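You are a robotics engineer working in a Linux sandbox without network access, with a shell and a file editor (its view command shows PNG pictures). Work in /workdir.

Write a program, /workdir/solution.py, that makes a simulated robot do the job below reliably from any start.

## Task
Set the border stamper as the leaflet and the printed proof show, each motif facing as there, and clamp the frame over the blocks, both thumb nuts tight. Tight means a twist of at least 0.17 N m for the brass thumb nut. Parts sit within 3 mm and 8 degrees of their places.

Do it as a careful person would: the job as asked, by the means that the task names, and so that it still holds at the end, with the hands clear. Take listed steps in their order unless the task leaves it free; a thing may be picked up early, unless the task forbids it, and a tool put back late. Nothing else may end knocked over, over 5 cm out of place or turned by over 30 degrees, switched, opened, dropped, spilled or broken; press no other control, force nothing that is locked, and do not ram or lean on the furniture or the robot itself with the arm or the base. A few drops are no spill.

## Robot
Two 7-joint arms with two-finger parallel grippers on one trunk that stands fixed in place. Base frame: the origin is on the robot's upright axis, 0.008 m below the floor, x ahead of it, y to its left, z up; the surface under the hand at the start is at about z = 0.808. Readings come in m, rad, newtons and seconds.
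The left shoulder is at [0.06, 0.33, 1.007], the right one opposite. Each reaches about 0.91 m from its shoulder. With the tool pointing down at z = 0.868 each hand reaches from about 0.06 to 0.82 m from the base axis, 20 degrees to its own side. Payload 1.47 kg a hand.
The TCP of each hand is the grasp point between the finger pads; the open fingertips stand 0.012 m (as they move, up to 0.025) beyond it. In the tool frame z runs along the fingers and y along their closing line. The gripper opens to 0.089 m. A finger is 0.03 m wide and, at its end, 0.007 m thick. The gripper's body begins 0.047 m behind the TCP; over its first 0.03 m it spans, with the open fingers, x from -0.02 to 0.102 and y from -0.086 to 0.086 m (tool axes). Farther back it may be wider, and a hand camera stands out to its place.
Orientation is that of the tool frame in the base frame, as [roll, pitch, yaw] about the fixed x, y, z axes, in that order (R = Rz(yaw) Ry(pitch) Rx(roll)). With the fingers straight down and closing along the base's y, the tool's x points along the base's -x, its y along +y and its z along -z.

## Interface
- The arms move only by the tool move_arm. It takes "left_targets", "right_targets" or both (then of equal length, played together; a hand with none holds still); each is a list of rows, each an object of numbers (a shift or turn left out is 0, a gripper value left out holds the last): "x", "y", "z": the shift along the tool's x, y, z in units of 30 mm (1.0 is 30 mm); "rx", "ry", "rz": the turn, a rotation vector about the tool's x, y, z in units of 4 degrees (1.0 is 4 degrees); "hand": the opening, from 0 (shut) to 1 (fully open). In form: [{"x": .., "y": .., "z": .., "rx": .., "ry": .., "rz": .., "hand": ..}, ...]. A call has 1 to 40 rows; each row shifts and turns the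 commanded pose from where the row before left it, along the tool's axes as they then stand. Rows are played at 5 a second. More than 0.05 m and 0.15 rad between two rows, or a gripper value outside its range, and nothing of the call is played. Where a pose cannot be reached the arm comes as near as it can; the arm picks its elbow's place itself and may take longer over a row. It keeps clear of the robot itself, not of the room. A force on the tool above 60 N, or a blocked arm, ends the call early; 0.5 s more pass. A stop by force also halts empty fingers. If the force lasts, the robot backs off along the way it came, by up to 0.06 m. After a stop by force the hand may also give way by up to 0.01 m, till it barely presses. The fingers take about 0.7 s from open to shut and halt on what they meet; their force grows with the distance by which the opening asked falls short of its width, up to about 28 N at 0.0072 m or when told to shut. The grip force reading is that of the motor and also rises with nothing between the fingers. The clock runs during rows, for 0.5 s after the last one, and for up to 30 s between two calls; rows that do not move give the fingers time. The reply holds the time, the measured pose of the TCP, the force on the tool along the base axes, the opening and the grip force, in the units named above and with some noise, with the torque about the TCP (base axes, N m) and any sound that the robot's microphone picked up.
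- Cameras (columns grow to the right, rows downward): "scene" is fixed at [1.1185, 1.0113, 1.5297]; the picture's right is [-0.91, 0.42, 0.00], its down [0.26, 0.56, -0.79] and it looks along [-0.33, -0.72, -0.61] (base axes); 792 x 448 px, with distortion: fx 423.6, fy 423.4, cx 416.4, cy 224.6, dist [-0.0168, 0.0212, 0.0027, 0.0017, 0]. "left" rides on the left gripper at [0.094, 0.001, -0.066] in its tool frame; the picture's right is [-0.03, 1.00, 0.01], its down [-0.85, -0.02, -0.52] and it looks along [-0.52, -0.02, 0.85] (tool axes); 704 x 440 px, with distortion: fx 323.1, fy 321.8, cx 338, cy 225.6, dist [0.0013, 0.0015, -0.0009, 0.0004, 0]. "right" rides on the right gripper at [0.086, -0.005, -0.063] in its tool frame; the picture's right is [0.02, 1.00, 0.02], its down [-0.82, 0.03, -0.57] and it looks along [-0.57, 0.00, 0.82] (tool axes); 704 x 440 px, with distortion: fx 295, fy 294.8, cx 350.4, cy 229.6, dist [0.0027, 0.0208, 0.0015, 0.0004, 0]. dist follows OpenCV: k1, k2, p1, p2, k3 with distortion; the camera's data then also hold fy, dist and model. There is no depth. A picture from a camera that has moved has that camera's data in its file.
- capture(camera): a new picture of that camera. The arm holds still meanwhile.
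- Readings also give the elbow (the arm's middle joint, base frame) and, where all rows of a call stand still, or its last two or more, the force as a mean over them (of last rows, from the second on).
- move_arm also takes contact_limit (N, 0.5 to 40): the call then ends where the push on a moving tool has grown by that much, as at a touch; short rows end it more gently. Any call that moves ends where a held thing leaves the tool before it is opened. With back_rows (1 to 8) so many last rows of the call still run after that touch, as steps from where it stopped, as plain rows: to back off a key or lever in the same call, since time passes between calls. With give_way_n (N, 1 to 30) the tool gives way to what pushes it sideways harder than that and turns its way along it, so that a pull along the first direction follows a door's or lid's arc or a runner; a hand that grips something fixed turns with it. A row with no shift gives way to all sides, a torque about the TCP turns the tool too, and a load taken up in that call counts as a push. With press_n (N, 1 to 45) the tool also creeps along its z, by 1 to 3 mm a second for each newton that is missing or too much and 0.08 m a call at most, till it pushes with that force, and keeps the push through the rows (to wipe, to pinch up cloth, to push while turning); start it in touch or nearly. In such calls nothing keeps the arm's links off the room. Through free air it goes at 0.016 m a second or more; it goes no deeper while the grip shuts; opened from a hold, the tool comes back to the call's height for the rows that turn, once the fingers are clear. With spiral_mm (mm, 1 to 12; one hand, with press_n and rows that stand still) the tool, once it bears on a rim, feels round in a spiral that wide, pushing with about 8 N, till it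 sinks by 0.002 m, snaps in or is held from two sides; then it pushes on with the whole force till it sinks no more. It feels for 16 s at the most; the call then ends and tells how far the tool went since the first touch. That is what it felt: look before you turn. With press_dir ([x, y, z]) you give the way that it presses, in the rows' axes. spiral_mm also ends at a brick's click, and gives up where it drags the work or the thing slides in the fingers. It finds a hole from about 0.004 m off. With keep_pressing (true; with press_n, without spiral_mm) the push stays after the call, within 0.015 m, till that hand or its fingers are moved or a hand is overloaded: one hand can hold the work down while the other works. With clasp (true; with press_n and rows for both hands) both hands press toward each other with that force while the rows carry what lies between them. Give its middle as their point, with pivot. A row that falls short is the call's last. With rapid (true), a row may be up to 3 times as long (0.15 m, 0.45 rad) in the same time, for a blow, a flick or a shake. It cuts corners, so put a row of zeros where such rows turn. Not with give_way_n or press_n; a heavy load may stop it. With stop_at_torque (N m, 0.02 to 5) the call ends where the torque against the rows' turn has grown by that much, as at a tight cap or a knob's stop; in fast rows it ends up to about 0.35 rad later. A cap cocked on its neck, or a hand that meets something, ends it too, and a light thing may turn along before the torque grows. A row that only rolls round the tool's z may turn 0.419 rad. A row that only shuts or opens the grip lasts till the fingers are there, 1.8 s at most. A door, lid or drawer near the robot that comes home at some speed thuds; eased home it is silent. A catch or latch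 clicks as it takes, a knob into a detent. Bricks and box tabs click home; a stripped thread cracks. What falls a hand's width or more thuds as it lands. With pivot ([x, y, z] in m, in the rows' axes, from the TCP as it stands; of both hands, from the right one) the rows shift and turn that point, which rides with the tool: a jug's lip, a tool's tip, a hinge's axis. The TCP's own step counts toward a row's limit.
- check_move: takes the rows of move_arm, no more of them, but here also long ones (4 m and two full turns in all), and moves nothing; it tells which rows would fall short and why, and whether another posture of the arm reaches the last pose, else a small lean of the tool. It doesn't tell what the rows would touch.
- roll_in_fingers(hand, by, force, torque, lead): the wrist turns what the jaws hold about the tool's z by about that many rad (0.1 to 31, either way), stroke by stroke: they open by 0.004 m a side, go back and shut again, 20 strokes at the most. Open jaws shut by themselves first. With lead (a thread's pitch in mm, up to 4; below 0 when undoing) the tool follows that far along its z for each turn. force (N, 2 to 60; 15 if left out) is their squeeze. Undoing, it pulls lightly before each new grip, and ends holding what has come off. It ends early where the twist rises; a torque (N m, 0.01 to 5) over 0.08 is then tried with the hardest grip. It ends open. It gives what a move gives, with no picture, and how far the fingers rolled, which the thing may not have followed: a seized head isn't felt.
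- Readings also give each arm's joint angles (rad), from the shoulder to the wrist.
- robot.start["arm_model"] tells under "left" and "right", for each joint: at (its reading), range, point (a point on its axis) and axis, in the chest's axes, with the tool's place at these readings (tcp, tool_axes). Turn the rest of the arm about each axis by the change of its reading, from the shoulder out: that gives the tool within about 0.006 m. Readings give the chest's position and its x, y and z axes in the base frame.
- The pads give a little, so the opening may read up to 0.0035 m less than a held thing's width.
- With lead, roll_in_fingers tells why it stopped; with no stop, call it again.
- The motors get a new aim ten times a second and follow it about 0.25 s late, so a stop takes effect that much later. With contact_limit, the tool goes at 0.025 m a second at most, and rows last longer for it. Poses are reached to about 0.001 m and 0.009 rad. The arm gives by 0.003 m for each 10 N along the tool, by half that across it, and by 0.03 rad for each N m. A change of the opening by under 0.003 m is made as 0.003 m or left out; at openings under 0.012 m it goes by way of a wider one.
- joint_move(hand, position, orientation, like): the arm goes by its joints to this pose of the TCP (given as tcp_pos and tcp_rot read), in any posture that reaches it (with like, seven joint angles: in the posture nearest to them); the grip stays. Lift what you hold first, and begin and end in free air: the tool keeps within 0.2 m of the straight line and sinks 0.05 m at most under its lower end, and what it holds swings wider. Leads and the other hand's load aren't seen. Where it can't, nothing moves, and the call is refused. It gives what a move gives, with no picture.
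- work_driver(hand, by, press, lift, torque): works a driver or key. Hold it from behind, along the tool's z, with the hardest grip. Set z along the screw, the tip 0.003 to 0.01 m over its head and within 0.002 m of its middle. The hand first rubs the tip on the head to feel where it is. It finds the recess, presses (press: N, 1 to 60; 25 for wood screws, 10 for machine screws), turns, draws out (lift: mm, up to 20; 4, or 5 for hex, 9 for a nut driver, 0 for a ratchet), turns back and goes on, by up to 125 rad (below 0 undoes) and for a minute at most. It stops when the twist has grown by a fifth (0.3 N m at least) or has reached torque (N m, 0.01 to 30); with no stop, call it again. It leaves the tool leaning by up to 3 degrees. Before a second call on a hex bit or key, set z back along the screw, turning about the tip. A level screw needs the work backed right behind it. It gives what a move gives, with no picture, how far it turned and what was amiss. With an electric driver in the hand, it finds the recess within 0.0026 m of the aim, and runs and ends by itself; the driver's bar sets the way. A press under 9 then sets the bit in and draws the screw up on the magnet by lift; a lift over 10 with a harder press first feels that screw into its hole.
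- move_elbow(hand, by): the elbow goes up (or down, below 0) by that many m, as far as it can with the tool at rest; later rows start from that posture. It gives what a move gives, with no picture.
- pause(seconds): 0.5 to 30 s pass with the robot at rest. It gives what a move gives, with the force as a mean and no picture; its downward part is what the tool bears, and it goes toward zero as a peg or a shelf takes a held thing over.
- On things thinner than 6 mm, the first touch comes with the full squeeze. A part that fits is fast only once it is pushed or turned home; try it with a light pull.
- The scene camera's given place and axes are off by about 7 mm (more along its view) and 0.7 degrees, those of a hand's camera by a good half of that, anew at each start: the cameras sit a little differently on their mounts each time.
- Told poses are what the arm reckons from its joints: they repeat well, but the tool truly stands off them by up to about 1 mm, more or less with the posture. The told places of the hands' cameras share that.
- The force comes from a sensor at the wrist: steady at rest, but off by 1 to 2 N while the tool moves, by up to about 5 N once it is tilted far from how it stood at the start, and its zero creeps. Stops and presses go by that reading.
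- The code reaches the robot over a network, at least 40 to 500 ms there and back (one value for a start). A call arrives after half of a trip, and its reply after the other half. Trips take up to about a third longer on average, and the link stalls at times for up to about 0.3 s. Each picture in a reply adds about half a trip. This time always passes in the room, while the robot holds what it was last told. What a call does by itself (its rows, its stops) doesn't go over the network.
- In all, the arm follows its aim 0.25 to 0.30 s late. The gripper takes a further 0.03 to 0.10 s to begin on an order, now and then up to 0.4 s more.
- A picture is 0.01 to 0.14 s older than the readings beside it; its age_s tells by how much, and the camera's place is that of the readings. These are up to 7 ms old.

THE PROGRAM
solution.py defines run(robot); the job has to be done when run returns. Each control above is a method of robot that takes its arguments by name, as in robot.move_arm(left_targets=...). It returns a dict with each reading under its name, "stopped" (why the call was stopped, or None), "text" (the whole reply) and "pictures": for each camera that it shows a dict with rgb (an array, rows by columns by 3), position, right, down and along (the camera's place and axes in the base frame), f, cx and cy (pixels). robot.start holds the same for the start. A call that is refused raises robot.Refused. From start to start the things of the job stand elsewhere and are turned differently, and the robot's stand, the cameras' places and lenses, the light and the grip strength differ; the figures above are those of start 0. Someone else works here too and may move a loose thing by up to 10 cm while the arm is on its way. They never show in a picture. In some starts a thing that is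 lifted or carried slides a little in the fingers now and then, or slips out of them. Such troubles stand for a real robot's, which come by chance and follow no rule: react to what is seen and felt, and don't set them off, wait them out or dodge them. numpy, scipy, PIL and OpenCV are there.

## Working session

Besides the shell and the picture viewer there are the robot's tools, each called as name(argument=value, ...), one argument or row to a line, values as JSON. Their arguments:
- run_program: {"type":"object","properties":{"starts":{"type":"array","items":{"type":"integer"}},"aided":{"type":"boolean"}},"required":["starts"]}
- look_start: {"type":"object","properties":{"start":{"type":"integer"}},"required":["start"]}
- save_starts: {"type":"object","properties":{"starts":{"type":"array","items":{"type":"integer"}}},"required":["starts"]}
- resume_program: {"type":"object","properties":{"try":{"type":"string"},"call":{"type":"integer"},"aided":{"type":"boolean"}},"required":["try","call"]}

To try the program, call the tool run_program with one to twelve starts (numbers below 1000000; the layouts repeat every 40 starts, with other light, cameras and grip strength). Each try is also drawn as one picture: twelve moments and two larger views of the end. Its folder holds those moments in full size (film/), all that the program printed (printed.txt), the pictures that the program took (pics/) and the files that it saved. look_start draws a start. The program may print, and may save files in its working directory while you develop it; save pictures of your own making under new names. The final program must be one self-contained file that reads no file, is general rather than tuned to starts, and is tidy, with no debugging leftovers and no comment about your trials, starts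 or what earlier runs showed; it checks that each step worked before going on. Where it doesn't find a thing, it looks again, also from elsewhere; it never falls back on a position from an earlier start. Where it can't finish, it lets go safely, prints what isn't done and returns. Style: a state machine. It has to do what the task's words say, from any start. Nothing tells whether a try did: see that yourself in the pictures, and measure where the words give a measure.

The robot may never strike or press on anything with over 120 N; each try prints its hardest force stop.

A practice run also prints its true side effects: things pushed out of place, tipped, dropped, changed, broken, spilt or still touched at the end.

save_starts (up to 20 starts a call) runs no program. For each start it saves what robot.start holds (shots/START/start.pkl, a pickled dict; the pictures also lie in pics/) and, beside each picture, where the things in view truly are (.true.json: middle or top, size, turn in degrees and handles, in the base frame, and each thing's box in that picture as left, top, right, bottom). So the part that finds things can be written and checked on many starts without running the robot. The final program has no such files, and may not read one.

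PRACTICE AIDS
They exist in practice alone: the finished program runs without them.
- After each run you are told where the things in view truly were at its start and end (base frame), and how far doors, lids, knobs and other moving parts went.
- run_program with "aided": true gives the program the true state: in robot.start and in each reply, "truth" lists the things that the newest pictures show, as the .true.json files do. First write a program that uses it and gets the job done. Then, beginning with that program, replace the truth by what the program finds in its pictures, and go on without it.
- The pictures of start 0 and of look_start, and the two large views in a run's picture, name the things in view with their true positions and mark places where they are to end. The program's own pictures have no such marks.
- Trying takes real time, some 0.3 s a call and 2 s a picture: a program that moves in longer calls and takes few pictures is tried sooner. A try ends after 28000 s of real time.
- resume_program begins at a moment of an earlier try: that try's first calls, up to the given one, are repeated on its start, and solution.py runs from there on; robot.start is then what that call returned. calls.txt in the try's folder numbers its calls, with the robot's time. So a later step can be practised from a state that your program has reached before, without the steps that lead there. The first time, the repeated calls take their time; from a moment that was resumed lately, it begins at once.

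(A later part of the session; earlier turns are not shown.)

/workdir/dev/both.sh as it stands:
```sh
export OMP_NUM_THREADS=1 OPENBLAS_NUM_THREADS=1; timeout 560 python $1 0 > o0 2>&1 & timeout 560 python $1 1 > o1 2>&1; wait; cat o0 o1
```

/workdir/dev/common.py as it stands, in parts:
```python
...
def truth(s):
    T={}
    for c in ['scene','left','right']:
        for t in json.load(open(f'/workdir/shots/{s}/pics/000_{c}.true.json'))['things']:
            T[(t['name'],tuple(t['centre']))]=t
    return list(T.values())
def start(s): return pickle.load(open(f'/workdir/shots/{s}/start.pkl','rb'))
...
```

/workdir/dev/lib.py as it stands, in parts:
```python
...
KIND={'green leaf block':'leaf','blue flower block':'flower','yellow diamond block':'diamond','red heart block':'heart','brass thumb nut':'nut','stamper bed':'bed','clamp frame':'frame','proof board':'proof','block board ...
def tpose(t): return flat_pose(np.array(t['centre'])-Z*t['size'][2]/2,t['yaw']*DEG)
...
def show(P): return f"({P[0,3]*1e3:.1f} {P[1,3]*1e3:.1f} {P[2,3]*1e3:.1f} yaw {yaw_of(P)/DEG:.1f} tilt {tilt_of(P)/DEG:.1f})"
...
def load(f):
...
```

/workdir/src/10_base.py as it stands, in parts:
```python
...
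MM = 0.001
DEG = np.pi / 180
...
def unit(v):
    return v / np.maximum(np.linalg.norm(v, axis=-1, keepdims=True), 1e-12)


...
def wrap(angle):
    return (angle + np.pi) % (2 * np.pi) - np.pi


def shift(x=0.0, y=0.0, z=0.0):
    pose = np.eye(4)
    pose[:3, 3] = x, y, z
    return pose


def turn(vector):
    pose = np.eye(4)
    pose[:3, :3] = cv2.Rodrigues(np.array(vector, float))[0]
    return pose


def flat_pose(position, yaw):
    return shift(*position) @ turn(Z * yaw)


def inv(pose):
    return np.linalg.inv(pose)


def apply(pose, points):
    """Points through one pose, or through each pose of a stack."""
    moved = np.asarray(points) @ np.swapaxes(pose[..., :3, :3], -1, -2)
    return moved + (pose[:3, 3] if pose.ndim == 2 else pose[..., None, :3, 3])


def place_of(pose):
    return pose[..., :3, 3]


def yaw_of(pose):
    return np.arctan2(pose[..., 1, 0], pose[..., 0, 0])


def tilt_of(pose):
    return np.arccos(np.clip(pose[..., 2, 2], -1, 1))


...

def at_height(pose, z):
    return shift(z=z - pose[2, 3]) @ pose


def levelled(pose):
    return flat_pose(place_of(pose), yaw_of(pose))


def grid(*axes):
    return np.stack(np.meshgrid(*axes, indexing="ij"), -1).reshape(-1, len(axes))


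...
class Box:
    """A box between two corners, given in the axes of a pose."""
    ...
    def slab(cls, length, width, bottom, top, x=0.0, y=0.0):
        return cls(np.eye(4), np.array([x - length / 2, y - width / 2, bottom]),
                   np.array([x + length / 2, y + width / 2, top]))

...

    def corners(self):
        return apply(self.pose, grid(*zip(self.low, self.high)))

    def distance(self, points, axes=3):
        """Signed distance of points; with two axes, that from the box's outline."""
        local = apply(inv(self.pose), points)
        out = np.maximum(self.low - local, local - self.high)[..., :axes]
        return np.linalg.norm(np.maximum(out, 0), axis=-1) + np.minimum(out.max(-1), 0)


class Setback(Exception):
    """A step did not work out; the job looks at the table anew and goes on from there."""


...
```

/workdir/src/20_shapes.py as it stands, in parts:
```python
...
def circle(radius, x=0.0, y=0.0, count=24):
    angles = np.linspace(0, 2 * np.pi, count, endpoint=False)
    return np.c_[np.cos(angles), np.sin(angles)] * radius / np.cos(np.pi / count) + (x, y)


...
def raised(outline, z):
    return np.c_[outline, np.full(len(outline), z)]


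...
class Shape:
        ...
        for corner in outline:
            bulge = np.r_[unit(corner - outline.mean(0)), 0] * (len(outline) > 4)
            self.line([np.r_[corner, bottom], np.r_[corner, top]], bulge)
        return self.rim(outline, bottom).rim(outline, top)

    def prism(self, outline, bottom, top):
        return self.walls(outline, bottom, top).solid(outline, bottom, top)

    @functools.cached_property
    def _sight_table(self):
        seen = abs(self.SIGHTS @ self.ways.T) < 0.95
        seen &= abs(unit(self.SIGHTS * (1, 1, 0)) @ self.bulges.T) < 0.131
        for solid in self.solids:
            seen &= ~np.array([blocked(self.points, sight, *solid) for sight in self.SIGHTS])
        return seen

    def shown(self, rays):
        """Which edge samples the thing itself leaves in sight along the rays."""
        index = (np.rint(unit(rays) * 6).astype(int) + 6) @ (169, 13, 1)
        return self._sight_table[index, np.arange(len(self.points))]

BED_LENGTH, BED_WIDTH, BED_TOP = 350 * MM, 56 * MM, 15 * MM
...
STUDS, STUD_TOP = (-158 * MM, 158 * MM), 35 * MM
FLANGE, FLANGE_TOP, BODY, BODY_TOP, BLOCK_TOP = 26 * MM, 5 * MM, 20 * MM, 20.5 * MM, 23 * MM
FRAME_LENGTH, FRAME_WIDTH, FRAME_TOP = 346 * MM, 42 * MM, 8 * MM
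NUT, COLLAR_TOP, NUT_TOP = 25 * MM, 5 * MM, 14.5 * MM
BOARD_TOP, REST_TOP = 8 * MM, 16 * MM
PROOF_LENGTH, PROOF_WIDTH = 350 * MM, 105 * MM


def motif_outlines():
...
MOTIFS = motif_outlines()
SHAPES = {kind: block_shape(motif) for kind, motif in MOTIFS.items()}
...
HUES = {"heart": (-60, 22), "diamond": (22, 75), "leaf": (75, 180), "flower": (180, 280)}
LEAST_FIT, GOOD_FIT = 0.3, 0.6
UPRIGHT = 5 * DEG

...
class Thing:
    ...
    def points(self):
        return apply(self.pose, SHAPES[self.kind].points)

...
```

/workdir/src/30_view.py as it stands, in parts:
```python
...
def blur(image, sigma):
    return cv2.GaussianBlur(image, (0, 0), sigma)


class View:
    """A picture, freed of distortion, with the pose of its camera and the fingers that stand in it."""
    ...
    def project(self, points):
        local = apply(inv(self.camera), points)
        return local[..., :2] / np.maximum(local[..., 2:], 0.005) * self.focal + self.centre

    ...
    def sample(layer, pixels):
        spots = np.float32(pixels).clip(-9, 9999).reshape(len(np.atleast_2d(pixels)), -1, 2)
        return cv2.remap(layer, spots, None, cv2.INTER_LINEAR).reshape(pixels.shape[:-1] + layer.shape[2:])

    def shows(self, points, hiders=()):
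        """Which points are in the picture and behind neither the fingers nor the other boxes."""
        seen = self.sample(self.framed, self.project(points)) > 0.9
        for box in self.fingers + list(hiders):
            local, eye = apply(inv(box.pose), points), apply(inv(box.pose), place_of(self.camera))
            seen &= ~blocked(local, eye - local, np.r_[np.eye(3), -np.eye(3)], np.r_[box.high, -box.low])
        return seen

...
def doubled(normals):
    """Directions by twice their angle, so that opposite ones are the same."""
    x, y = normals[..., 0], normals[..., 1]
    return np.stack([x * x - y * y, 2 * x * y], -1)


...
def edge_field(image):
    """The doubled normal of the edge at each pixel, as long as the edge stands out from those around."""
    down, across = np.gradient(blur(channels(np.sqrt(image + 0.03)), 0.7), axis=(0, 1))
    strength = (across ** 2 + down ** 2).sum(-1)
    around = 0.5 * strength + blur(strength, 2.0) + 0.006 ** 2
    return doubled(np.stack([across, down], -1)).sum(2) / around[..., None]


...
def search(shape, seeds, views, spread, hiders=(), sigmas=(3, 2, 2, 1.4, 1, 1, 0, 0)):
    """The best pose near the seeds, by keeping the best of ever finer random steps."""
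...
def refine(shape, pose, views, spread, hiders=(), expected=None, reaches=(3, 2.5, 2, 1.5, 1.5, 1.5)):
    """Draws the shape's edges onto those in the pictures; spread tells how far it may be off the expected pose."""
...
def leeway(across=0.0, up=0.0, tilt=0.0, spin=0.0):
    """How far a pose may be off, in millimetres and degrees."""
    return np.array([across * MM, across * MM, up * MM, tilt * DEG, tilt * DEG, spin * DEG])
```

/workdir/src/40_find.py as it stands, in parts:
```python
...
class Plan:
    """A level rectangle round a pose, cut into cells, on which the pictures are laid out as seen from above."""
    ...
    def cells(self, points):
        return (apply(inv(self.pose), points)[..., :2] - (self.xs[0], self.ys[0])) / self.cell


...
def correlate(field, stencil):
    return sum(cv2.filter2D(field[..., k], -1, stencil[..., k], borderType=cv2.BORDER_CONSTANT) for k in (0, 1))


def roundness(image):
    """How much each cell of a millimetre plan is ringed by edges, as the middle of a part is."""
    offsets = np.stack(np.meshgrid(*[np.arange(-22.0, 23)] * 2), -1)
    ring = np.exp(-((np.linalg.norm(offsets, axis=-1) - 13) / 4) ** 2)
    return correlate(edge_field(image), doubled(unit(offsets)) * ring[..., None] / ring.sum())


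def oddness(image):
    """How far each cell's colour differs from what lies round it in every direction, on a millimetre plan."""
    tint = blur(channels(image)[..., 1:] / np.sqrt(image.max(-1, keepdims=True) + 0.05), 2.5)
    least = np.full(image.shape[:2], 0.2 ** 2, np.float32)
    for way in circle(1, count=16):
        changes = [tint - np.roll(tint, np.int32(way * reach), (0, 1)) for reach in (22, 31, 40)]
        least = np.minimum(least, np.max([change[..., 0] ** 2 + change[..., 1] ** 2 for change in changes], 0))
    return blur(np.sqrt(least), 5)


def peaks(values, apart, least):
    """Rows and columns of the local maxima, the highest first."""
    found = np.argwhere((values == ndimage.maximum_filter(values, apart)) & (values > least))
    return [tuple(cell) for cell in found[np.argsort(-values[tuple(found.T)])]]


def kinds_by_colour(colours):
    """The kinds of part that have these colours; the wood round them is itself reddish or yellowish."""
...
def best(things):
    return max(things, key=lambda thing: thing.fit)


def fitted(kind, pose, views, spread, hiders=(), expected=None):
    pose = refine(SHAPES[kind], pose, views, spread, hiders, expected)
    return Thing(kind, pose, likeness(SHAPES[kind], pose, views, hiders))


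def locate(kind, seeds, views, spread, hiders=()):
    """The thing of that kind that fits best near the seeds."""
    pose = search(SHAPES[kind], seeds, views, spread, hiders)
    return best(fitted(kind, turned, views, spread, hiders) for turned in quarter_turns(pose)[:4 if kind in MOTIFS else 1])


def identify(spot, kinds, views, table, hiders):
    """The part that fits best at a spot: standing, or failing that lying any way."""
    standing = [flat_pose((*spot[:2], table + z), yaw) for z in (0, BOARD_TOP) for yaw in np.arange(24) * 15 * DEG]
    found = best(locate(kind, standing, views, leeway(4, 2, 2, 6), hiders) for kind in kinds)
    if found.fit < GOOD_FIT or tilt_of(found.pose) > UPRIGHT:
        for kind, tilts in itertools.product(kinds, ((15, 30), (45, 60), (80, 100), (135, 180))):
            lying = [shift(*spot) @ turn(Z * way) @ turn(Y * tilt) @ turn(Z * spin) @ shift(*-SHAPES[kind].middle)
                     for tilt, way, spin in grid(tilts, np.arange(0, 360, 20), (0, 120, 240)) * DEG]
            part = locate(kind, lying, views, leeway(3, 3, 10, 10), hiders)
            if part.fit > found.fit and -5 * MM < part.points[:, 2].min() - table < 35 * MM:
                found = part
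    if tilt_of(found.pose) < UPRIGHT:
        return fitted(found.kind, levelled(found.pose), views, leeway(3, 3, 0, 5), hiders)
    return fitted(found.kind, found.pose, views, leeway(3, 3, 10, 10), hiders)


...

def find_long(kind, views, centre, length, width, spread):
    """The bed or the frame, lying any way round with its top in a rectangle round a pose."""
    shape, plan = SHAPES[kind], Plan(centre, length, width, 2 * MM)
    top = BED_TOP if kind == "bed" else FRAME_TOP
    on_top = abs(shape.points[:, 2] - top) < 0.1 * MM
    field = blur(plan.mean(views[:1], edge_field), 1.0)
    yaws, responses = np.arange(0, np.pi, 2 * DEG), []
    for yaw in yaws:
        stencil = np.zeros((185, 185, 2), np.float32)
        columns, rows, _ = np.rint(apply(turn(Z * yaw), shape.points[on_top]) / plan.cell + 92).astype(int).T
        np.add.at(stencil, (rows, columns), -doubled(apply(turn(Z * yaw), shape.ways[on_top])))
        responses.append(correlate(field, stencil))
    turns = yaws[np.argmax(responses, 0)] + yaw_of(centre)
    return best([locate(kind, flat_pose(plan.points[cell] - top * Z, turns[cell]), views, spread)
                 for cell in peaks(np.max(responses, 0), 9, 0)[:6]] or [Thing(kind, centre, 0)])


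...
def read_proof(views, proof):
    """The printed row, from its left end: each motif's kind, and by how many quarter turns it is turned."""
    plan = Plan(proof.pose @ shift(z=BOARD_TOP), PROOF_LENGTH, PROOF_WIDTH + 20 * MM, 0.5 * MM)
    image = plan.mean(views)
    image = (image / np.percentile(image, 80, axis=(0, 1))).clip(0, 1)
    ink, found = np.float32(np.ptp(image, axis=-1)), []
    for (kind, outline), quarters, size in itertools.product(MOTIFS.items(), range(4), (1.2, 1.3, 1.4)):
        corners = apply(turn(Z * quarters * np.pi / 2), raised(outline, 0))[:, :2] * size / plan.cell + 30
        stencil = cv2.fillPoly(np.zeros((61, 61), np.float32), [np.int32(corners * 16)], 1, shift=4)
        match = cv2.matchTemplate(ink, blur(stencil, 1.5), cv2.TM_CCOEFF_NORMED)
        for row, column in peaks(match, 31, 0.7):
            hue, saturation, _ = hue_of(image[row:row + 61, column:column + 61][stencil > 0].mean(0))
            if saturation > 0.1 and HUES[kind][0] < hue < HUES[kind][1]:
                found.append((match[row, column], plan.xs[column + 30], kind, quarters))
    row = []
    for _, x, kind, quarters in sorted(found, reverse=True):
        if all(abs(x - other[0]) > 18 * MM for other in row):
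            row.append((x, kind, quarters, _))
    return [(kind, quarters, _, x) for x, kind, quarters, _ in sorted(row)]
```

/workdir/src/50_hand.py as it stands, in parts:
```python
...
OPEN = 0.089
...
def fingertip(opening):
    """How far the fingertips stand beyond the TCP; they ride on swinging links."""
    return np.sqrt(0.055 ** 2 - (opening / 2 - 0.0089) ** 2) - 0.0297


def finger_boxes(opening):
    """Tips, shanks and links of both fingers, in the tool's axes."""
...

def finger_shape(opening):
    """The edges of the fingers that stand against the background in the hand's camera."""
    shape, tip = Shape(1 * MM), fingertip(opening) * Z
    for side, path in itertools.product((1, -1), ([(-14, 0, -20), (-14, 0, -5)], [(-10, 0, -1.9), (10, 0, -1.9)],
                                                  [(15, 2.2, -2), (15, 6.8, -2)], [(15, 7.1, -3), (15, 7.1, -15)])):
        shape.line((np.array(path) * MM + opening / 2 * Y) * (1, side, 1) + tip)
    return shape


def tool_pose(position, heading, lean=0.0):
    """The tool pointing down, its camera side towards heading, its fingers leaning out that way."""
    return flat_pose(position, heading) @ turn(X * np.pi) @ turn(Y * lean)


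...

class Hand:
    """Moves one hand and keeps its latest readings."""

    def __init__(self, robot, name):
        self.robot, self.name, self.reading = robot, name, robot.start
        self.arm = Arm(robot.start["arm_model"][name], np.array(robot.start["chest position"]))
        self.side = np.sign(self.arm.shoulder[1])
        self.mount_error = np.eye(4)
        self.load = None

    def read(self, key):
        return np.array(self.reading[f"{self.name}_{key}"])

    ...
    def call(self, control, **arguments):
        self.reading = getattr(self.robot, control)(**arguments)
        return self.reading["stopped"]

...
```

View /workdir/view/a.png

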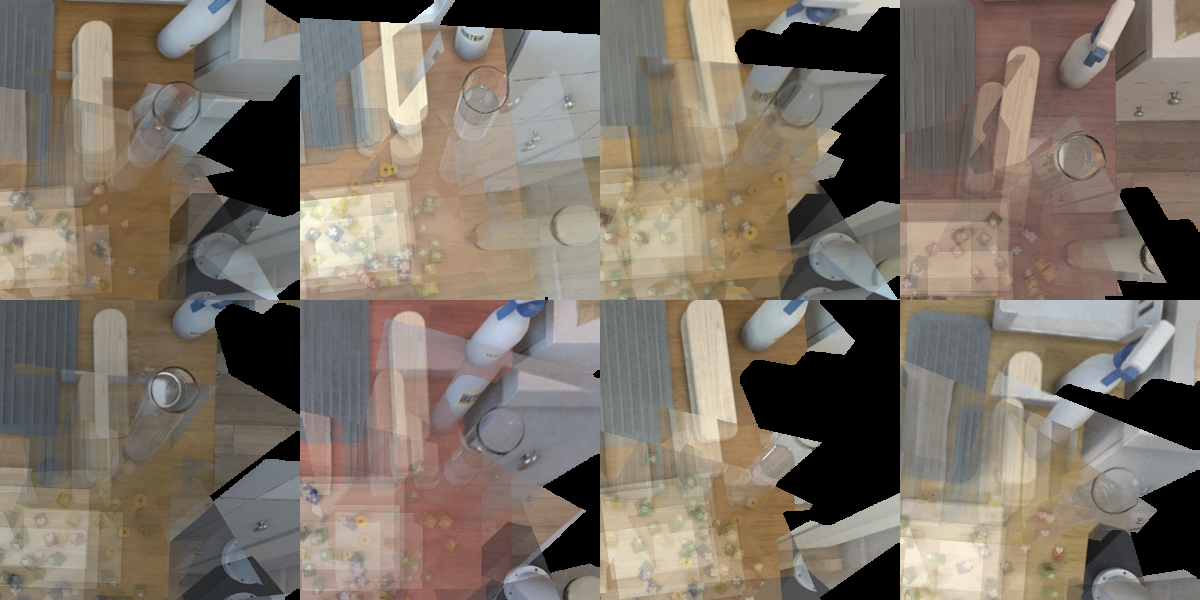

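```bash
cd /workdir; python - <<'E'
s=open('src/40_find.py').read()
a=s.index('def identify(');b=s.index('def find_long(')
s=s[:a]+'''def standing_part(spot, kinds, views, level, hiders):
    """The part that fits best standing at a spot, on a surface at that level or a board's height off it."""
    seeds = [flat_pose((*spot[:2], level + z), yaw) for z, yaw in grid((-BOARD_TOP, 0, BOARD_TOP), np.arange(24) * 15 * DEG)]
    part = best(locate(kind, seeds, views, leeway(4, 2, 2, 6), hiders) for kind in kinds)
    return fitted(part.kind, part.pose, views, leeway(3, 3, 10, 10), hiders)


def lying_part(spot, kinds, views, level, hiders):
    """The part that fits best leaning or lying at a spot."""
    found = [Thing(kinds[0], shift(*spot), 0)]
    for kind, tilts in itertools.product(kinds, ((15, 30), (42, 56), (80, 100), (135, 180))):
        seeds = [shift(*spot) @ turn(Z * way) @ turn(Y * tilt) @ turn(Z * spin) @ shift(*-SHAPES[kind].middle)
                 for tilt, way, spin in grid(tilts, np.arange(0, 360, 20), (0, 120, 240)) * DEG]
        part = locate(kind, seeds, views, leeway(3, 3, 10, 10), hiders)
        if -14 * MM < part.points[:, 2].min() - level < 35 * MM:
            found.append(part)
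    return best(found)


def views_of(spot, views):
    """Up to three views that show all of a part at the spot; none unless they see it from different sides."""
    chosen = []
    for view in sorted(views, key=lambda view: np.linalg.norm(view.project(spot) - view.centre)):
        apart = all(unit(place_of(view.camera) - spot) @ unit(place_of(other.camera) - spot) < 0.97 for other in chosen)
        if apart and view.shows(spot + raised(circle(14 * MM, count=6), 0)).all():
            chosen.append(view)
    return chosen[:3] if len(chosen) > 1 else []


def find_parts(views, centre, size, level, hiders):
    """The blocks and nuts in a square of the table round a pose; level tells the height of the surface at a spot."""
    plan = Plan(centre @ shift(z=18 * MM), size + 0.08, size + 0.08, MM)
    odd = plan.mean(views, oddness)
    parts = []
    for cell in peaks(blur(plan.mean(views, roundness).clip(0, None), 2) + odd, 21, 0.1):
        spot = plan.points[cell]
        showing = odd[cell] > 0.045 and abs(apply(inv(centre), spot)).max() < size / 2 and views_of(spot, views)
        if not showing or any(np.linalg.norm(spot - part.middle) < 22 * MM for part in parts):
            continue
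        patch = spot + raised(grid(*[np.arange(-9, 10) * MM] * 2), 0)
        kinds = kinds_by_colour(np.array([view.sample(view.image, view.project(patch)) for view in showing]))
        part = standing_part(spot, kinds, showing, level(spot), hiders)
        if (part.fit < GOOD_FIT or tilt_of(part.pose) > UPRIGHT) and odd[cell] > 0.06:
            part = best([part, lying_part(spot, kinds, showing, level(spot), hiders)])
        if part.fit > LEAST_FIT and all(np.linalg.norm(part.middle - other.middle) > 18 * MM for other in parts):
            parts.append(grounded(part, showing, level, hiders))
    return parts


def grounded(part, views, level, hiders):
    """A part that stands upright, fitted again as standing on the surface under it."""
    floor = level(part.middle)
    if tilt_of(part.pose) > UPRIGHT or part.pose[2, 3] > floor + 12 * MM:
        return part
    sight = np.mean([unit(place_of(view.camera) - part.middle) for view in views], 0)
    pose = shift(*sight * (floor - part.pose[2, 3]) / sight[2]) @ levelled(part.pose)
    return Thing(part.kind, refine(SHAPES[part.kind], pose, views, leeway(3, 0, 0, 5), hiders), part.fit)


def find_cup(views, centre):
    """The foot of the glass cup near a pose on the table, told by its rim; None if there is none."""
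    plan = Plan(centre @ shift(z=CUP_TOP), 0.36, 0.44, 1.5 * MM)
    rims = correlate(plan.mean(views, edge_field), ring(34.5 * MM / plan.cell, 1.6))
    return next((plan.points[cell] - CUP_TOP * Z for cell in peaks(rims, 41, 0.3)), None)


'''+s[b:]
a=s.index('def roundness(');b=s.index('def oddness(')
s=s[:a]+'''def ring(radius, width):
    """The edge field of a blurred circle, measured in cells."""
    reach = int(radius + 2.3 * width)
    offsets = np.stack(np.meshgrid(*[np.arange(-reach, reach + 1.0)] * 2), -1)
    weights = np.exp(-((np.linalg.norm(offsets, axis=-1) - radius) / width) ** 2)
    return doubled(unit(offsets)) * weights[..., None] / weights.sum()


def roundness(image):
    """How much each cell of a millimetre plan is ringed by edges, as the middle of a part is."""
    return correlate(edge_field(image), ring(13, 4))


'''+s[b:]
s=s.replace("row.append((x, kind, quarters, _))\n    return [(kind, quarters, _, x) for x, kind, quarters, _ in sorted(row)]","row.append((x, kind, quarters))\n    return [(kind, quarters) for _, kind, quarters in sorted(row)]").replace("peaks(match, 31, 0.7)","peaks(match, 31, 0.82)").replace("9, 0)[:6]]","9, 0)[:4]]")
open('src/40_find.py','w').write(s)

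s=open('src/20_shapes.py').read()
s=s.replace("LEAST_FIT, GOOD_FIT = 0.3, 0.6\nUPRIGHT = 5 * DEG","LEAST_FIT, GOOD_FIT = 0.46, 0.6\nUPRIGHT = 7 * DEG").replace("PROOF_LENGTH, PROOF_WIDTH = 350 * MM, 105 * MM\n","PROOF_LENGTH, PROOF_WIDTH = 350 * MM, 105 * MM\nCUP_TOP = 95 * MM\n")
open('src/20_shapes.py','w').write(s)

s=open('src/10_base.py').read()
s=s.replace('''class Setback(''','''def clearance(ours, theirs):
    """The least gap between two lists of boxes, along their separating axes; below 0 where they overlap."""
    (centres, axes, halves), (others, other_axes, other_halves) = (
        map(np.array, zip(*[(box.centre, box.pose[:3, :3].T, (box.high - box.low) / 2) for box in boxes]))
        for boxes in (ours, theirs))
    a, b = np.broadcast_arrays(axes[:, None], other_axes[None])
    crossed = np.cross(a[:, :, :, None], b[:, :, None]).reshape(*a.shape[:2], 9, 3)
    ways = np.swapaxes(np.concatenate([a, b, unit(crossed)], 2), 2, 3)
    apart = abs((others[None] - centres[:, None])[:, :, None] @ ways)
    spans = halves[:, None, None] @ abs(a @ ways) + other_halves[None, :, None] @ abs(b @ ways)
    return (apart - spans).max(-1).min()


def placed(boxes, pose):
    return [box.at(pose) for box in boxes]


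class Setback(''').replace('''    def corners(self):''','''    @functools.cached_property
    def centre(self):
        return apply(self.pose, (self.low + self.high) / 2)

    def corners(self):''')
s=s.replace('''def at_height(''','''def lifted(pose, by):
    return shift(z=by) @ pose


def at_height(''')
open('src/10_base.py','w').write(s)

s=open('src/50_hand.py').read()
s=s.replace('''def finger_shape(''','''def hand_boxes(opening):
    """Fingers, body, camera and wrist."""
    return finger_boxes(opening) + [Box.slab(0.05, 0.1 + 0.8 * opening, -0.08, -0.047),
                                    Box.slab(0.11, 0.1, -0.11, -0.047, x=0.055), Box.slab(0.1, 0.1, -0.3, -0.077)]


def finger_shape(''')
s=s.replace('''        self.mount_error = np.eye(4)
        self.load = None
''','''        self.rest = tool_pose((0.25, self.side * 0.52, 1.17), self.side * 0.8)
        self.finger_pictures = [robot.start["pictures"][name]]
        self.told_mount = self.mount = inv(self.pose) @ camera_pose(self.finger_pictures[0])
        self.load = None
''')
s=s.replace('''class Hand:''','''def camera_pose(picture):
    axes = np.array([picture[axis] for axis in ("right", "down", "along")]).T
    return shift(*picture["position"]) @ turn(Rotation.from_matrix(axes).as_rotvec())


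class Hand:''').replace('"""Moves one hand and keeps its latest readings."""','"""Moves one hand and keeps its latest readings; load is what it holds, posed in the tool\'s axes."""')
s=s.rstrip()+'''

    def boxes(self, opening=None):
        """Hand and load, in the tool's axes."""
        return hand_boxes(max(self.opening, opening or 0)) + (self.load.boxes if self.load else [])

    def look(self):
        self.call("pause", seconds=0.5)
        picture = self.robot.capture(camera=self.name)["pictures"][self.name]
        if self.opening > OPEN - 0.6 * MM and len(self.finger_pictures) < 4:
            self._calibrate(picture)
        return View(picture, self.pose @ self.mount, placed(finger_boxes(self.opening), self.pose))

    def _calibrate(self, picture):
        """Finds how the camera truly sits, by the open fingers in the mean of several pictures."""
        self.finger_pictures.append(picture)
        mean = dict(picture, rgb=np.mean([other["rgb"] for other in self.finger_pictures], 0))
        views, fingers = [View(mean, self.told_mount)], finger_shape(self.opening)
        rough = search(fingers, np.eye(4), views, leeway(5, 5), sigmas=(6, 4, 3, 2, 1.4, 1, 0, 0))
        self.mount = inv(refine(fingers, rough, views, leeway(3, 3, 0.25, 0.25))) @ self.told_mount


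'''
open('src/50_hand.py','w').write(s)
E
cat > src/60_bench.py <<'E'
# ---------------------------------------------------------------- what is known of the table

class Bench:
    """Where the things are.

    home is the pose in which the bed was found: its x runs from the leaflet towards the blocks,
    its y towards the back of the table, and its origin lies on the table top.
    """
    TABLE = Box.slab(3, 3, -0.5, 0)
    KEPT_CLEAR = [Box.slab(0.5, 1, 0, 0.28, x=-0.445),         # the leaflet's side
                  Box.slab(2, 0.5, 0, 0.21, y=0.42),           # the back, with iron and sprayer
                  Box.slab(0.7, 0.4, 0, 0.02, x=-0.15, y=0.28)]  # the ironing pad
    LOW_CLUTTER = Box.slab(2, 0.5, 0, 0.047, y=0.27)

    def __init__(self, bed):
        self.bed, self.home = bed, levelled(bed.pose)
        self.frame = self.proof = self.board = self.cup = None
        self.loose = []
        self.mounted = {}

    def at(self, x, y, z=0.0):
        return self.home @ shift(x, y, z)

    @property
    def boards(self):
        return [board for board in (self.proof, self.board) if board]

    def level(self, points):
        """The height of the table or board under the points."""
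        on_board = np.any([board.distance(points, 2) < 0 for board in self.boards], 0)
        return self.home[2, 3] + BOARD_TOP * on_board

    def stamper_boxes(self):
        """The bed with all that is mounted on it, in the bed's axes."""
        return SHAPES["bed"].boxes + [box for thing in self.mounted.values() for box in thing.boxes]

    def on_bed(self, key):
        return Thing(self.mounted[key].kind, self.bed.pose @ self.mounted[key].pose)

    def fixtures(self):
        """Boxes of all that is not to be touched, the table itself aside."""
        boxes = placed(self.KEPT_CLEAR, self.home) + self.boards
        if self.proof:
            boxes += [Box.slab(10 * MM, 48 * MM, 0, REST_TOP, x, 25 * MM).at(self.proof.pose) for x in (-88 * MM, 88 * MM)]
        if self.cup is not None:
            boxes += [Box.slab(0.084, 0.036, 0, CUP_TOP).at(flat_pose(self.cup, k * np.pi / 4)) for k in range(4)]
        return boxes

    def lying_boxes(self, without=None):
        return [box for thing in self.loose + [self.frame] if thing and thing is not without for box in thing.boxes]

    def obstacles(self, without=None):
        stamper = [] if without is self.bed else placed(self.stamper_boxes(), self.bed.pose)
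        return [self.TABLE.at(self.home)] + self.fixtures() + stamper + self.lying_boxes(without)

    def hiders(self, near, without=None):
        """Boxes that may hide something within a hand's width of a point."""
        boxes = placed(self.stamper_boxes(), self.bed.pose) + self.lying_boxes(without)
        return [box for box in boxes if 2 * MM < box.distance(near) < 0.1]

    def free_spots(self, part, shunned=()):
        """A few spots, well apart, where the part can stand with room for the fingers; each with its cost."""
        spots = apply(self.home, raised(grid(np.arange(-0.1, 0.55, 0.006), np.arange(-0.22, 0.03, 0.006)), 0))
        front = max(apply(inv(self.home), self.board.corners())[:, 1].min(), -0.2)
        edges = np.array([board.distance(spots, 2) for board in self.boards])
        flat = ((edges < -22 * MM) | (edges > 30 * MM)).all(0)
        flat &= (edges < 0).any(0) | (apply(inv(self.home), spots)[:, 1] > front + 0.01) & (apply(inv(self.home), spots)[:, 1] < 0)
        others = [box for box in self.obstacles(part)[1:] if not any(box is board for board in self.boards)]
        room = np.min([box.distance(spots, 2) for box in others + list(shunned)], 0)
        costs = (45 * MM - room).clip(0, None) / 0.02 + np.linalg.norm(spots - part.middle, axis=1)
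        costs += 2 * np.linalg.norm(spots[:, :2] - BETWEEN_HANDS, axis=1)
        chosen = []
        for index in np.argsort(costs):
            if flat[index] and room[index] > 25 * MM and all(np.linalg.norm(spots[index] - spots[k]) > 0.05 for k in chosen):
                chosen.append(index)
        return [(np.r_[spots[index, :2], self.level(spots[index])], costs[index]) for index in chosen[:7]]


E
cat > src/70_plan.py <<'E'
# ---------------------------------------------------------------- planning

BETWEEN_HANDS = (0.45, 0.0)
SPARE = 12 * MM
HOVER = 55 * MM


@dataclass(eq=False)
class Grasp:
    """The tool's pose in the axes of the thing that it grips."""
    pose: np.ndarray
    width: float
    cost: float
    mounts: bool


def grasp(width, lowest, heading, lean, along=0.0, cost=0.0, mounts=False, axes=np.eye(4)):
    """A grasp with the lowest corner of the fingers at that height; mounts tells if the thing can be mounted so."""
    height = lowest + 9 * MM * np.cos(lean) + 15 * MM * abs(np.sin(lean))
    pose = axes @ tool_pose((along, 0, height), heading, lean) @ shift(z=9 * MM - fingertip(width))
    return Grasp(pose, width, cost + 0.3 * abs(lean), mounts)


@functools.cache
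def grasps_of(kind):
    if kind == "bed":
        return [grasp(BED_WIDTH, 3 * MM, heading, lean, STUDS[1])
                for heading, lean in grid((0, 180), (-10, 0, 10, 20, 30, 40)) * DEG]
    if kind == "frame":
        return [grasp(FRAME_WIDTH, lowest * MM, heading * DEG, lean * DEG, along * MM, abs(along) / 80 + lowest / 50, lowest > 0)
                for lowest, heading, lean, along in grid((1.5, -3), (0, 180), (0, 12, 24, 36, 48), np.arange(-90, 91, 15))]
    ways = grid(np.arange(0, 360, 30 if kind == "nut" else 90), np.arange(-90, 91, 15)) * DEG
    over = shift(z=NUT_TOP if kind == "nut" else 8 * MM) @ turn(X * np.pi)
    if kind == "nut":
        return ([grasp(NUT, 8 * MM, *way, mounts=True) for way in ways if not way[1]]
                + [grasp(NUT, 3 * MM, *way, axes=axes) for way in ways for axes in (np.eye(4), over)])
    return ([grasp(BODY, FLANGE_TOP + 3.5 * MM, *way, mounts=abs(way[1]) < 50 * DEG) for way in ways]
            + [grasp(FLANGE, -2 * MM, *way, axes=over) for way in ways])


def awkwardness(hand, tools):
    """The cost of tool poses and of the poses above them; infinite where they are not to be had."""
    tilt, slope = np.arccos(np.clip(-tools[..., 2, 2], -1, 1)), np.arcsin(np.clip(abs(tools[..., 2, 1]), 0, 1))
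    costs, sound = np.full(tilt.shape, np.inf), (tilt < 56 * DEG) & (slope < 25 * DEG) & (tools[..., 2, 0] > -0.5)
    ease = np.minimum(hand.arm.ease(tools[sound]), hand.arm.ease(lifted(tools[sound], HOVER)))
    costs[sound] = np.where(ease > 0, (tilt + 3 * slope)[sound] + 0.6 * (1 - ease) ** 2, np.inf)
    return costs


@dataclass
class Transfer:
    """A way to carry a thing to a pose; final unless that is only a stop on the way to a goal."""
    hand: Hand
    grasp: Grasp
    pose: np.ndarray
    final: bool


class Planner:
    """Chooses hands, grasps and places."""

    def __init__(self, bench, hands):
        self.bench, self.hands = bench, hands

    def rests(self, thing, shunned=(), tilts=(0, 25)):
        """Poses in which a loose thing can be put down, each with its cost; from a slight tilt it falls upright."""
        if thing.kind == "frame":
            return [(self.bench.proof.pose @ flat_pose((x, 25 * MM, REST_TOP), yaw), abs(x) * 5)
                    for x, yaw in grid((0, 15 * MM, 30 * MM), (0, np.pi))]
        shape, rests = SHAPES[thing.kind], []
        spots = self.bench.free_spots(thing, shunned)
        for tilt, yaw, side in grid(tilts, np.arange(0, 360, 30), np.arange(0, 360, 90)) * DEG:
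            if tilt or not side:
                pose = turn(Z * yaw) @ turn(Y * tilt) @ turn(Z * side) @ shift(*-shape.middle)
                pose = lifted(pose, -apply(pose, shape.points)[:, 2].min())
                rests += [(flat_pose(spot, yaw_of(self.bench.home)) @ pose, cost + 2 * min(tilt, 0.6)) for spot, cost in spots]
        return rests

    def transfer(self, thing, goals, active, mounting=False, shunned=()):
        """The best way to take a thing to one of the goals, or else to a place from which there is one."""
        grasps = grasps_of(thing.kind)
        grips = np.array([one.pose for one in grasps])
        obstacles = self.bench.obstacles(thing)

        def cramp(pose, index):
            room = clearance(placed(hand_boxes(grasps[index].width + SPARE), pose @ grips[index]), obstacles)
            return np.inf if room < 0 else max(0.0, 1 - room / (4 * MM))

        def costs_at(places):
            poses, costs = map(np.array, zip(*places))
            return np.array([awkwardness(hand, poses[:, None] @ grips) + costs[:, None] for hand in self.hands])

        def cheapest(places, costs, final):
            least, choice = np.inf, None
            for hand, place, index in zip(*np.unravel_index(np.argsort(costs, None)[:400], costs.shape)):
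                if costs[hand, place, index] >= least:
                    break
                cost = costs[hand, place, index] + cramp(places[place][0], index)
                if cost < least:
                    least, choice = cost, Transfer(self.hands[hand], grasps[index], places[place][0], final)
            return choice

        if not goals:
            return None
        picking = costs_at([(thing.pose, 0)]) + np.array([0.5 * (hand is not active) for hand in self.hands])[:, None, None]
        for index in np.flatnonzero(np.isfinite(picking).any((0, 1))):
            picking[..., index] += cramp(thing.pose, index) + grasps[index].cost
        putting = costs_at(goals) + [0 if one.mounts or not mounting else np.inf for one in grasps]
        direct = cheapest(goals, picking + putting, True)
        stops = [] if direct else self.rests(thing, shunned, (0,) if mounting else (90 if thing.kind == "nut" else 100,))
        if not stops:
            return direct
        onward = putting.min(1)
        for hand, index in np.argwhere(np.isfinite(onward)):
            onward[hand, index] += cramp(goals[putting[hand, :, index].argmin()][0], index) + grasps[index].cost
        stopping = costs_at(stops)
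        return cheapest(stops, picking + stopping + (stopping + onward[:, None]).min((0, 2))[:, None], False)

    def raised_bed(self, pose, pitch):
        """The bed with its near end raised, resting on whatever lies under it."""
        pose = levelled(pose) @ shift(HEEL) @ turn(-Y * pitch) @ shift(-HEEL)
        underside = apply(pose, UNDERSIDE)
        return lifted(pose, (self.bench.level(underside) - underside[:, 2]).max())

    def haul(self, start, goal):
        """Poses of the bed as it is raised at its near end, swung about its heel, slid, swung again and lowered."""
        heels = [apply(pose, HEEL * X) for pose in (start, goal)]
        run = (heels[1] - heels[0]) * np.sign((heels[1] - heels[0]) @ start[:3, 0])
        course = np.arctan2(run[1], run[0]) if np.linalg.norm(run) > 0.03 else yaw_of(start)
        stages = np.array([(*heels[end][:2], wrap(yaw - course), pitch) for end, yaw, pitch in (
            (0, yaw_of(start), 0), (0, yaw_of(start), HAUL_PITCH), (0, course, HAUL_PITCH),
            (1, course, HAUL_PITCH), (1, yaw_of(goal), HAUL_PITCH), (1, yaw_of(goal), 0))])
        steps = [stages[:1]] + [np.linspace(a, b, int(np.linalg.norm((b - a) * (1, 1, 0.4, 0.5)) / 0.008) + 2)[1:]
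                                for a, b in zip(stages, stages[1:])]
        return np.array([self.raised_bed(flat_pose((x, y, 0), course + yaw) @ shift(-HEEL), pitch)
                         for x, y, yaw, pitch in np.concatenate(steps)])

    def hauler(self, poses):
        """The hand and grasp that can take the bed through the poses with nothing fixed in the way."""
        fixtures = self.bench.fixtures() + (self.bench.frame.boxes if self.bench.frame else [])
        beside = [box for box in fixtures if box is not self.bench.board]
        least = min(clearance(placed(SHAPES["bed"].boxes, pose), beside) for pose in poses[[0, -1]])
        if least < 0 or any(clearance(placed(SHAPES["bed"].boxes, pose), beside) < min(8 * MM, 0.6 * least) for pose in poses[::4]):
            return None
        options = [(awkwardness(hand, poses[::3] @ one.pose).max() + one.cost, hand, one)
                   for hand in self.hands for one in grasps_of("bed")]
        for cost, hand, one in sorted(options, key=lambda option: option[0]):
            boxes = placed(hand_boxes(one.width + SPARE), one.pose)
            if np.isfinite(cost) and all(clearance(placed(boxes, pose), beside) > 3 * MM for pose in [*poses[::8], poses[-1]]):
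                return hand, one
        return None

    def lane(self, poses):
        """Boxes round all that the bed and the fingers sweep."""
        swept = [Box.slab(BED_LENGTH + 0.02, BED_WIDTH + 0.03, -6 * MM, 0.1), Box.slab(0.08, 0.11, -6 * MM, 0.1, STUDS[1])]
        return [box.at(pose) for pose in [*poses[::3], poses[-1]] for box in swept]

    def work_place(self):
        """A pose for the bed, across the block board, where it lies firm and the hands reach all of it."""
        bench, options = self.bench, []
        half = bench.board.high
        for x, y, yaw in grid((-0.03, -0.015, 0), np.arange(-0.06, 0.08, 0.01), np.arange(-30, 10, 2) * DEG):
            pose = bench.board.pose @ flat_pose((x, y, 0), yaw)
            firm = half[1] - abs(y - x * np.tan(yaw)) - half[0] * abs(np.tan(yaw))
            studs = np.array([tool_pose(apply(pose, (stud, 0, 0.07)), 0) for stud in STUDS])
            ease = np.max([hand.arm.ease(studs) for hand in self.hands], 0).min()
            from_cup = np.inf if bench.cup is None else np.linalg.norm((place_of(studs[1]) - bench.cup)[:2])
            if firm > 10 * MM and ease > 0.1 and from_cup > 0.11:
                strip = Box.slab(BED_LENGTH + 0.06, BED_WIDTH + 0.07, 0, 0.1).at(pose)
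                crowd = sum(strip.distance(part.middle, 2) < 0 for part in bench.loose)
                options.append((0.3 * crowd - ease - min(firm, 30 * MM) / 0.02 - 10 * x, pose))
        for _, pose in sorted(options, key=lambda option: option[0]):
            if abs(apply(inv(bench.home) @ pose, HEEL * X)[1]) < 0.06 and self.hauler(self.haul(bench.bed.pose, pose)):
                return pose
        return None


E
python - <<'E'
s=open('/workdir/src/70_plan.py').read()
s=s.replace("HOVER = 55 * MM\n","""HOVER = 55 * MM
HEEL, HAUL_PITCH = -170 * MM, 10 * DEG
UNDERSIDE = np.array([(x, 0, 2 * MM * (abs(x) < -HEEL - MM)) for x in np.linspace(HEEL, -HEEL, 86)])
""")
open('/workdir/src/70_plan.py','w').write(s)
E
cd dev; cat >> lib.py <<'E'
class Fake:
    def __init__(s,st): s.start=st
def bench_of(T):
    K={KIND[t['name']]:t for t in T if t['name'] in KIND}
    b=Bench(Thing('bed',tpose(K['bed'])))
    b.frame=Thing('frame',tpose(K['frame']));b.board=Box.slab(*K['board']['size'][:2],0,BOARD_TOP).at(at_height(tpose(K['board']),b.home[2,3]))
    b.proof=Box.slab(.35,.105,0,BOARD_TOP).at(at_height(tpose(K['proof']),b.home[2,3]) if 'proof' in K else b.at(.01,-.11)@turn(Z*.08))
    b.loose=[Thing(KIND[t['name']],tpose(t)) for t in T if KIND.get(t['name']) in list(MOTIFS)+['nut']]
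    for t in T:
        if t['name']=='filling cup': b.cup=np.array(t['centre'])-Z*.0475
    return b
E
cat > t_plan.py <<'E'
from lib import *
for s in range(int(sys.argv[1]),28,2):
    T=truth(s)
    try: b=bench_of(T)
    except KeyError as e: print(s,'no',e);continue
    r=Fake(start(s));H=[Hand(r,'left'),Hand(r,'right')];pl=Planner(b,H);t0=time.time()
    d=lambda t:t and f"{t.hand.name[0]} x{t.grasp.pose[0,3]*1e3:.0f} l{180-tilt_of(t.grasp.pose)/DEG:.0f} {'F' if t.final else 'via'}"
    t=pl.transfer(b.frame,pl.rests(b.frame),H[0]);o=d(t);b.frame.pose=pl.rests(b.frame)[0][0];t1=time.time()
    w=pl.work_place();t2=time.time()
    if w is None: print(s,o,'NO PLACE',t2-t1);continue
    P=pl.haul(b.bed.pose,w);h,g=pl.hauler(P);L=pl.lane(P)
    n=sum(clearance(p.boxes,L)<0 for p in b.loose);b.bed.pose=P[-1];b.loose=[]
    t=pl.transfer(b.frame,[(b.bed.pose@flat_pose((0,0,.016),y),0) for y in (0,np.pi)],H[0],True)
    print(s,'frame',o,'place',show(inv(b.home)@w),h.name,f'head {yaw_of(g.pose)/DEG:.0f} lean {180-tilt_of(g.pose)/DEG:.0f}','clear',n,'mount',d(t),f'{t1-t0:.1f} {t2-t1:.1f}s')
E
sh both.sh t_plan.py
```

```text
0 l x-18 l12 F NO PLACE 8.457924842834473
2 l x-0 l0 F NO PLACE 8.476871013641357
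4 no 'board'
6 frame l x-0 l0 F place (320.6 -20.9 0.0 yaw -1.0 tilt 0.0) right head 180 lean 10 clear 5 mount l x-0 l0 F 0.2 1.7s
8 frame l x-0 l0 F place (297.9 -79.5 0.0 yaw -21.0 tilt 0.0) right head 180 lean 10 clear 2 mount l x0 l0 F 0.2 1.1s
10 l x15 l0 F NO PLACE 10.871583461761475
12 frame l x-0 l0 F place (320.3 -49.2 0.0 yaw -18.0 tilt 0.0) left head 0 lean 10 clear 4 mount l x-0 l0 F 0.1 1.7s
14 l x0 l0 F NO PLACE 7.542550802230835
16 frame l x0 l0 F place (333.0 -35.5 0.0 yaw -14.0 tilt 0.0) right head 180 lean 0 clear 4 mount l x-0 l0 F 0.3 1.1s
18 frame l x0 l0 F place (293.1 -36.6 0.0 yaw -14.0 tilt 0.0) right head 180 lean 10 clear 4 mount l x0 l0 F 0.2 1.2s
20 l x-3 l12 F NO PLACE 4.837551116943359
22 frame l x-0 l0 F place (336.1 -25.4 0.0 yaw 1.0 tilt 0.0) left head 0 lean 0 clear 3 mount l x-0 l0 F 0.2 1.2s
24 l x-3 l12 F NO PLACE 10.367919921875
26 l x45 l0 F NO PLACE 10.388928651809692
1 frame l x-0 l0 F place (355.0 -12.7 0.0 yaw -5.0 tilt 0.0) left head 180 lean 10 clear 4 mount l x-0 l0 F 0.2 1.0s
3 l x-0 l0 F NO PLACE 6.398928642272949
5 l x0 l0 F NO PLACE 10.302899837493896
7 frame l x-0 l0 F place (315.2 -54.7 0.0 yaw -8.0 tilt 0.0) left head 180 lean 20 clear 5 mount l x-0 l0 F 0.1 1.1s
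9 no 'board'
11 l x0 l0 F NO PLACE 11.861308097839355
13 l x-0 l0 F NO PLACE 5.533292055130005
15 l x-3 l12 F NO PLACE 9.766916513442993
17 l x-0 l0 F NO PLACE 14.980275392532349
19 frame l x0 l0 F place (342.0 -51.1 0.0 yaw -13.0 tilt 0.0) right head -0 lean 10 clear 2 mount l x0 l0 F 0.1 1.5s
21 l x0 l0 F NO PLACE 13.287172079086304
23 l x-15 l0 F NO PLACE 13.830919981002808
25 no 'board'
27 l x3 l12 F NO PLACE 8.562368392944336
```

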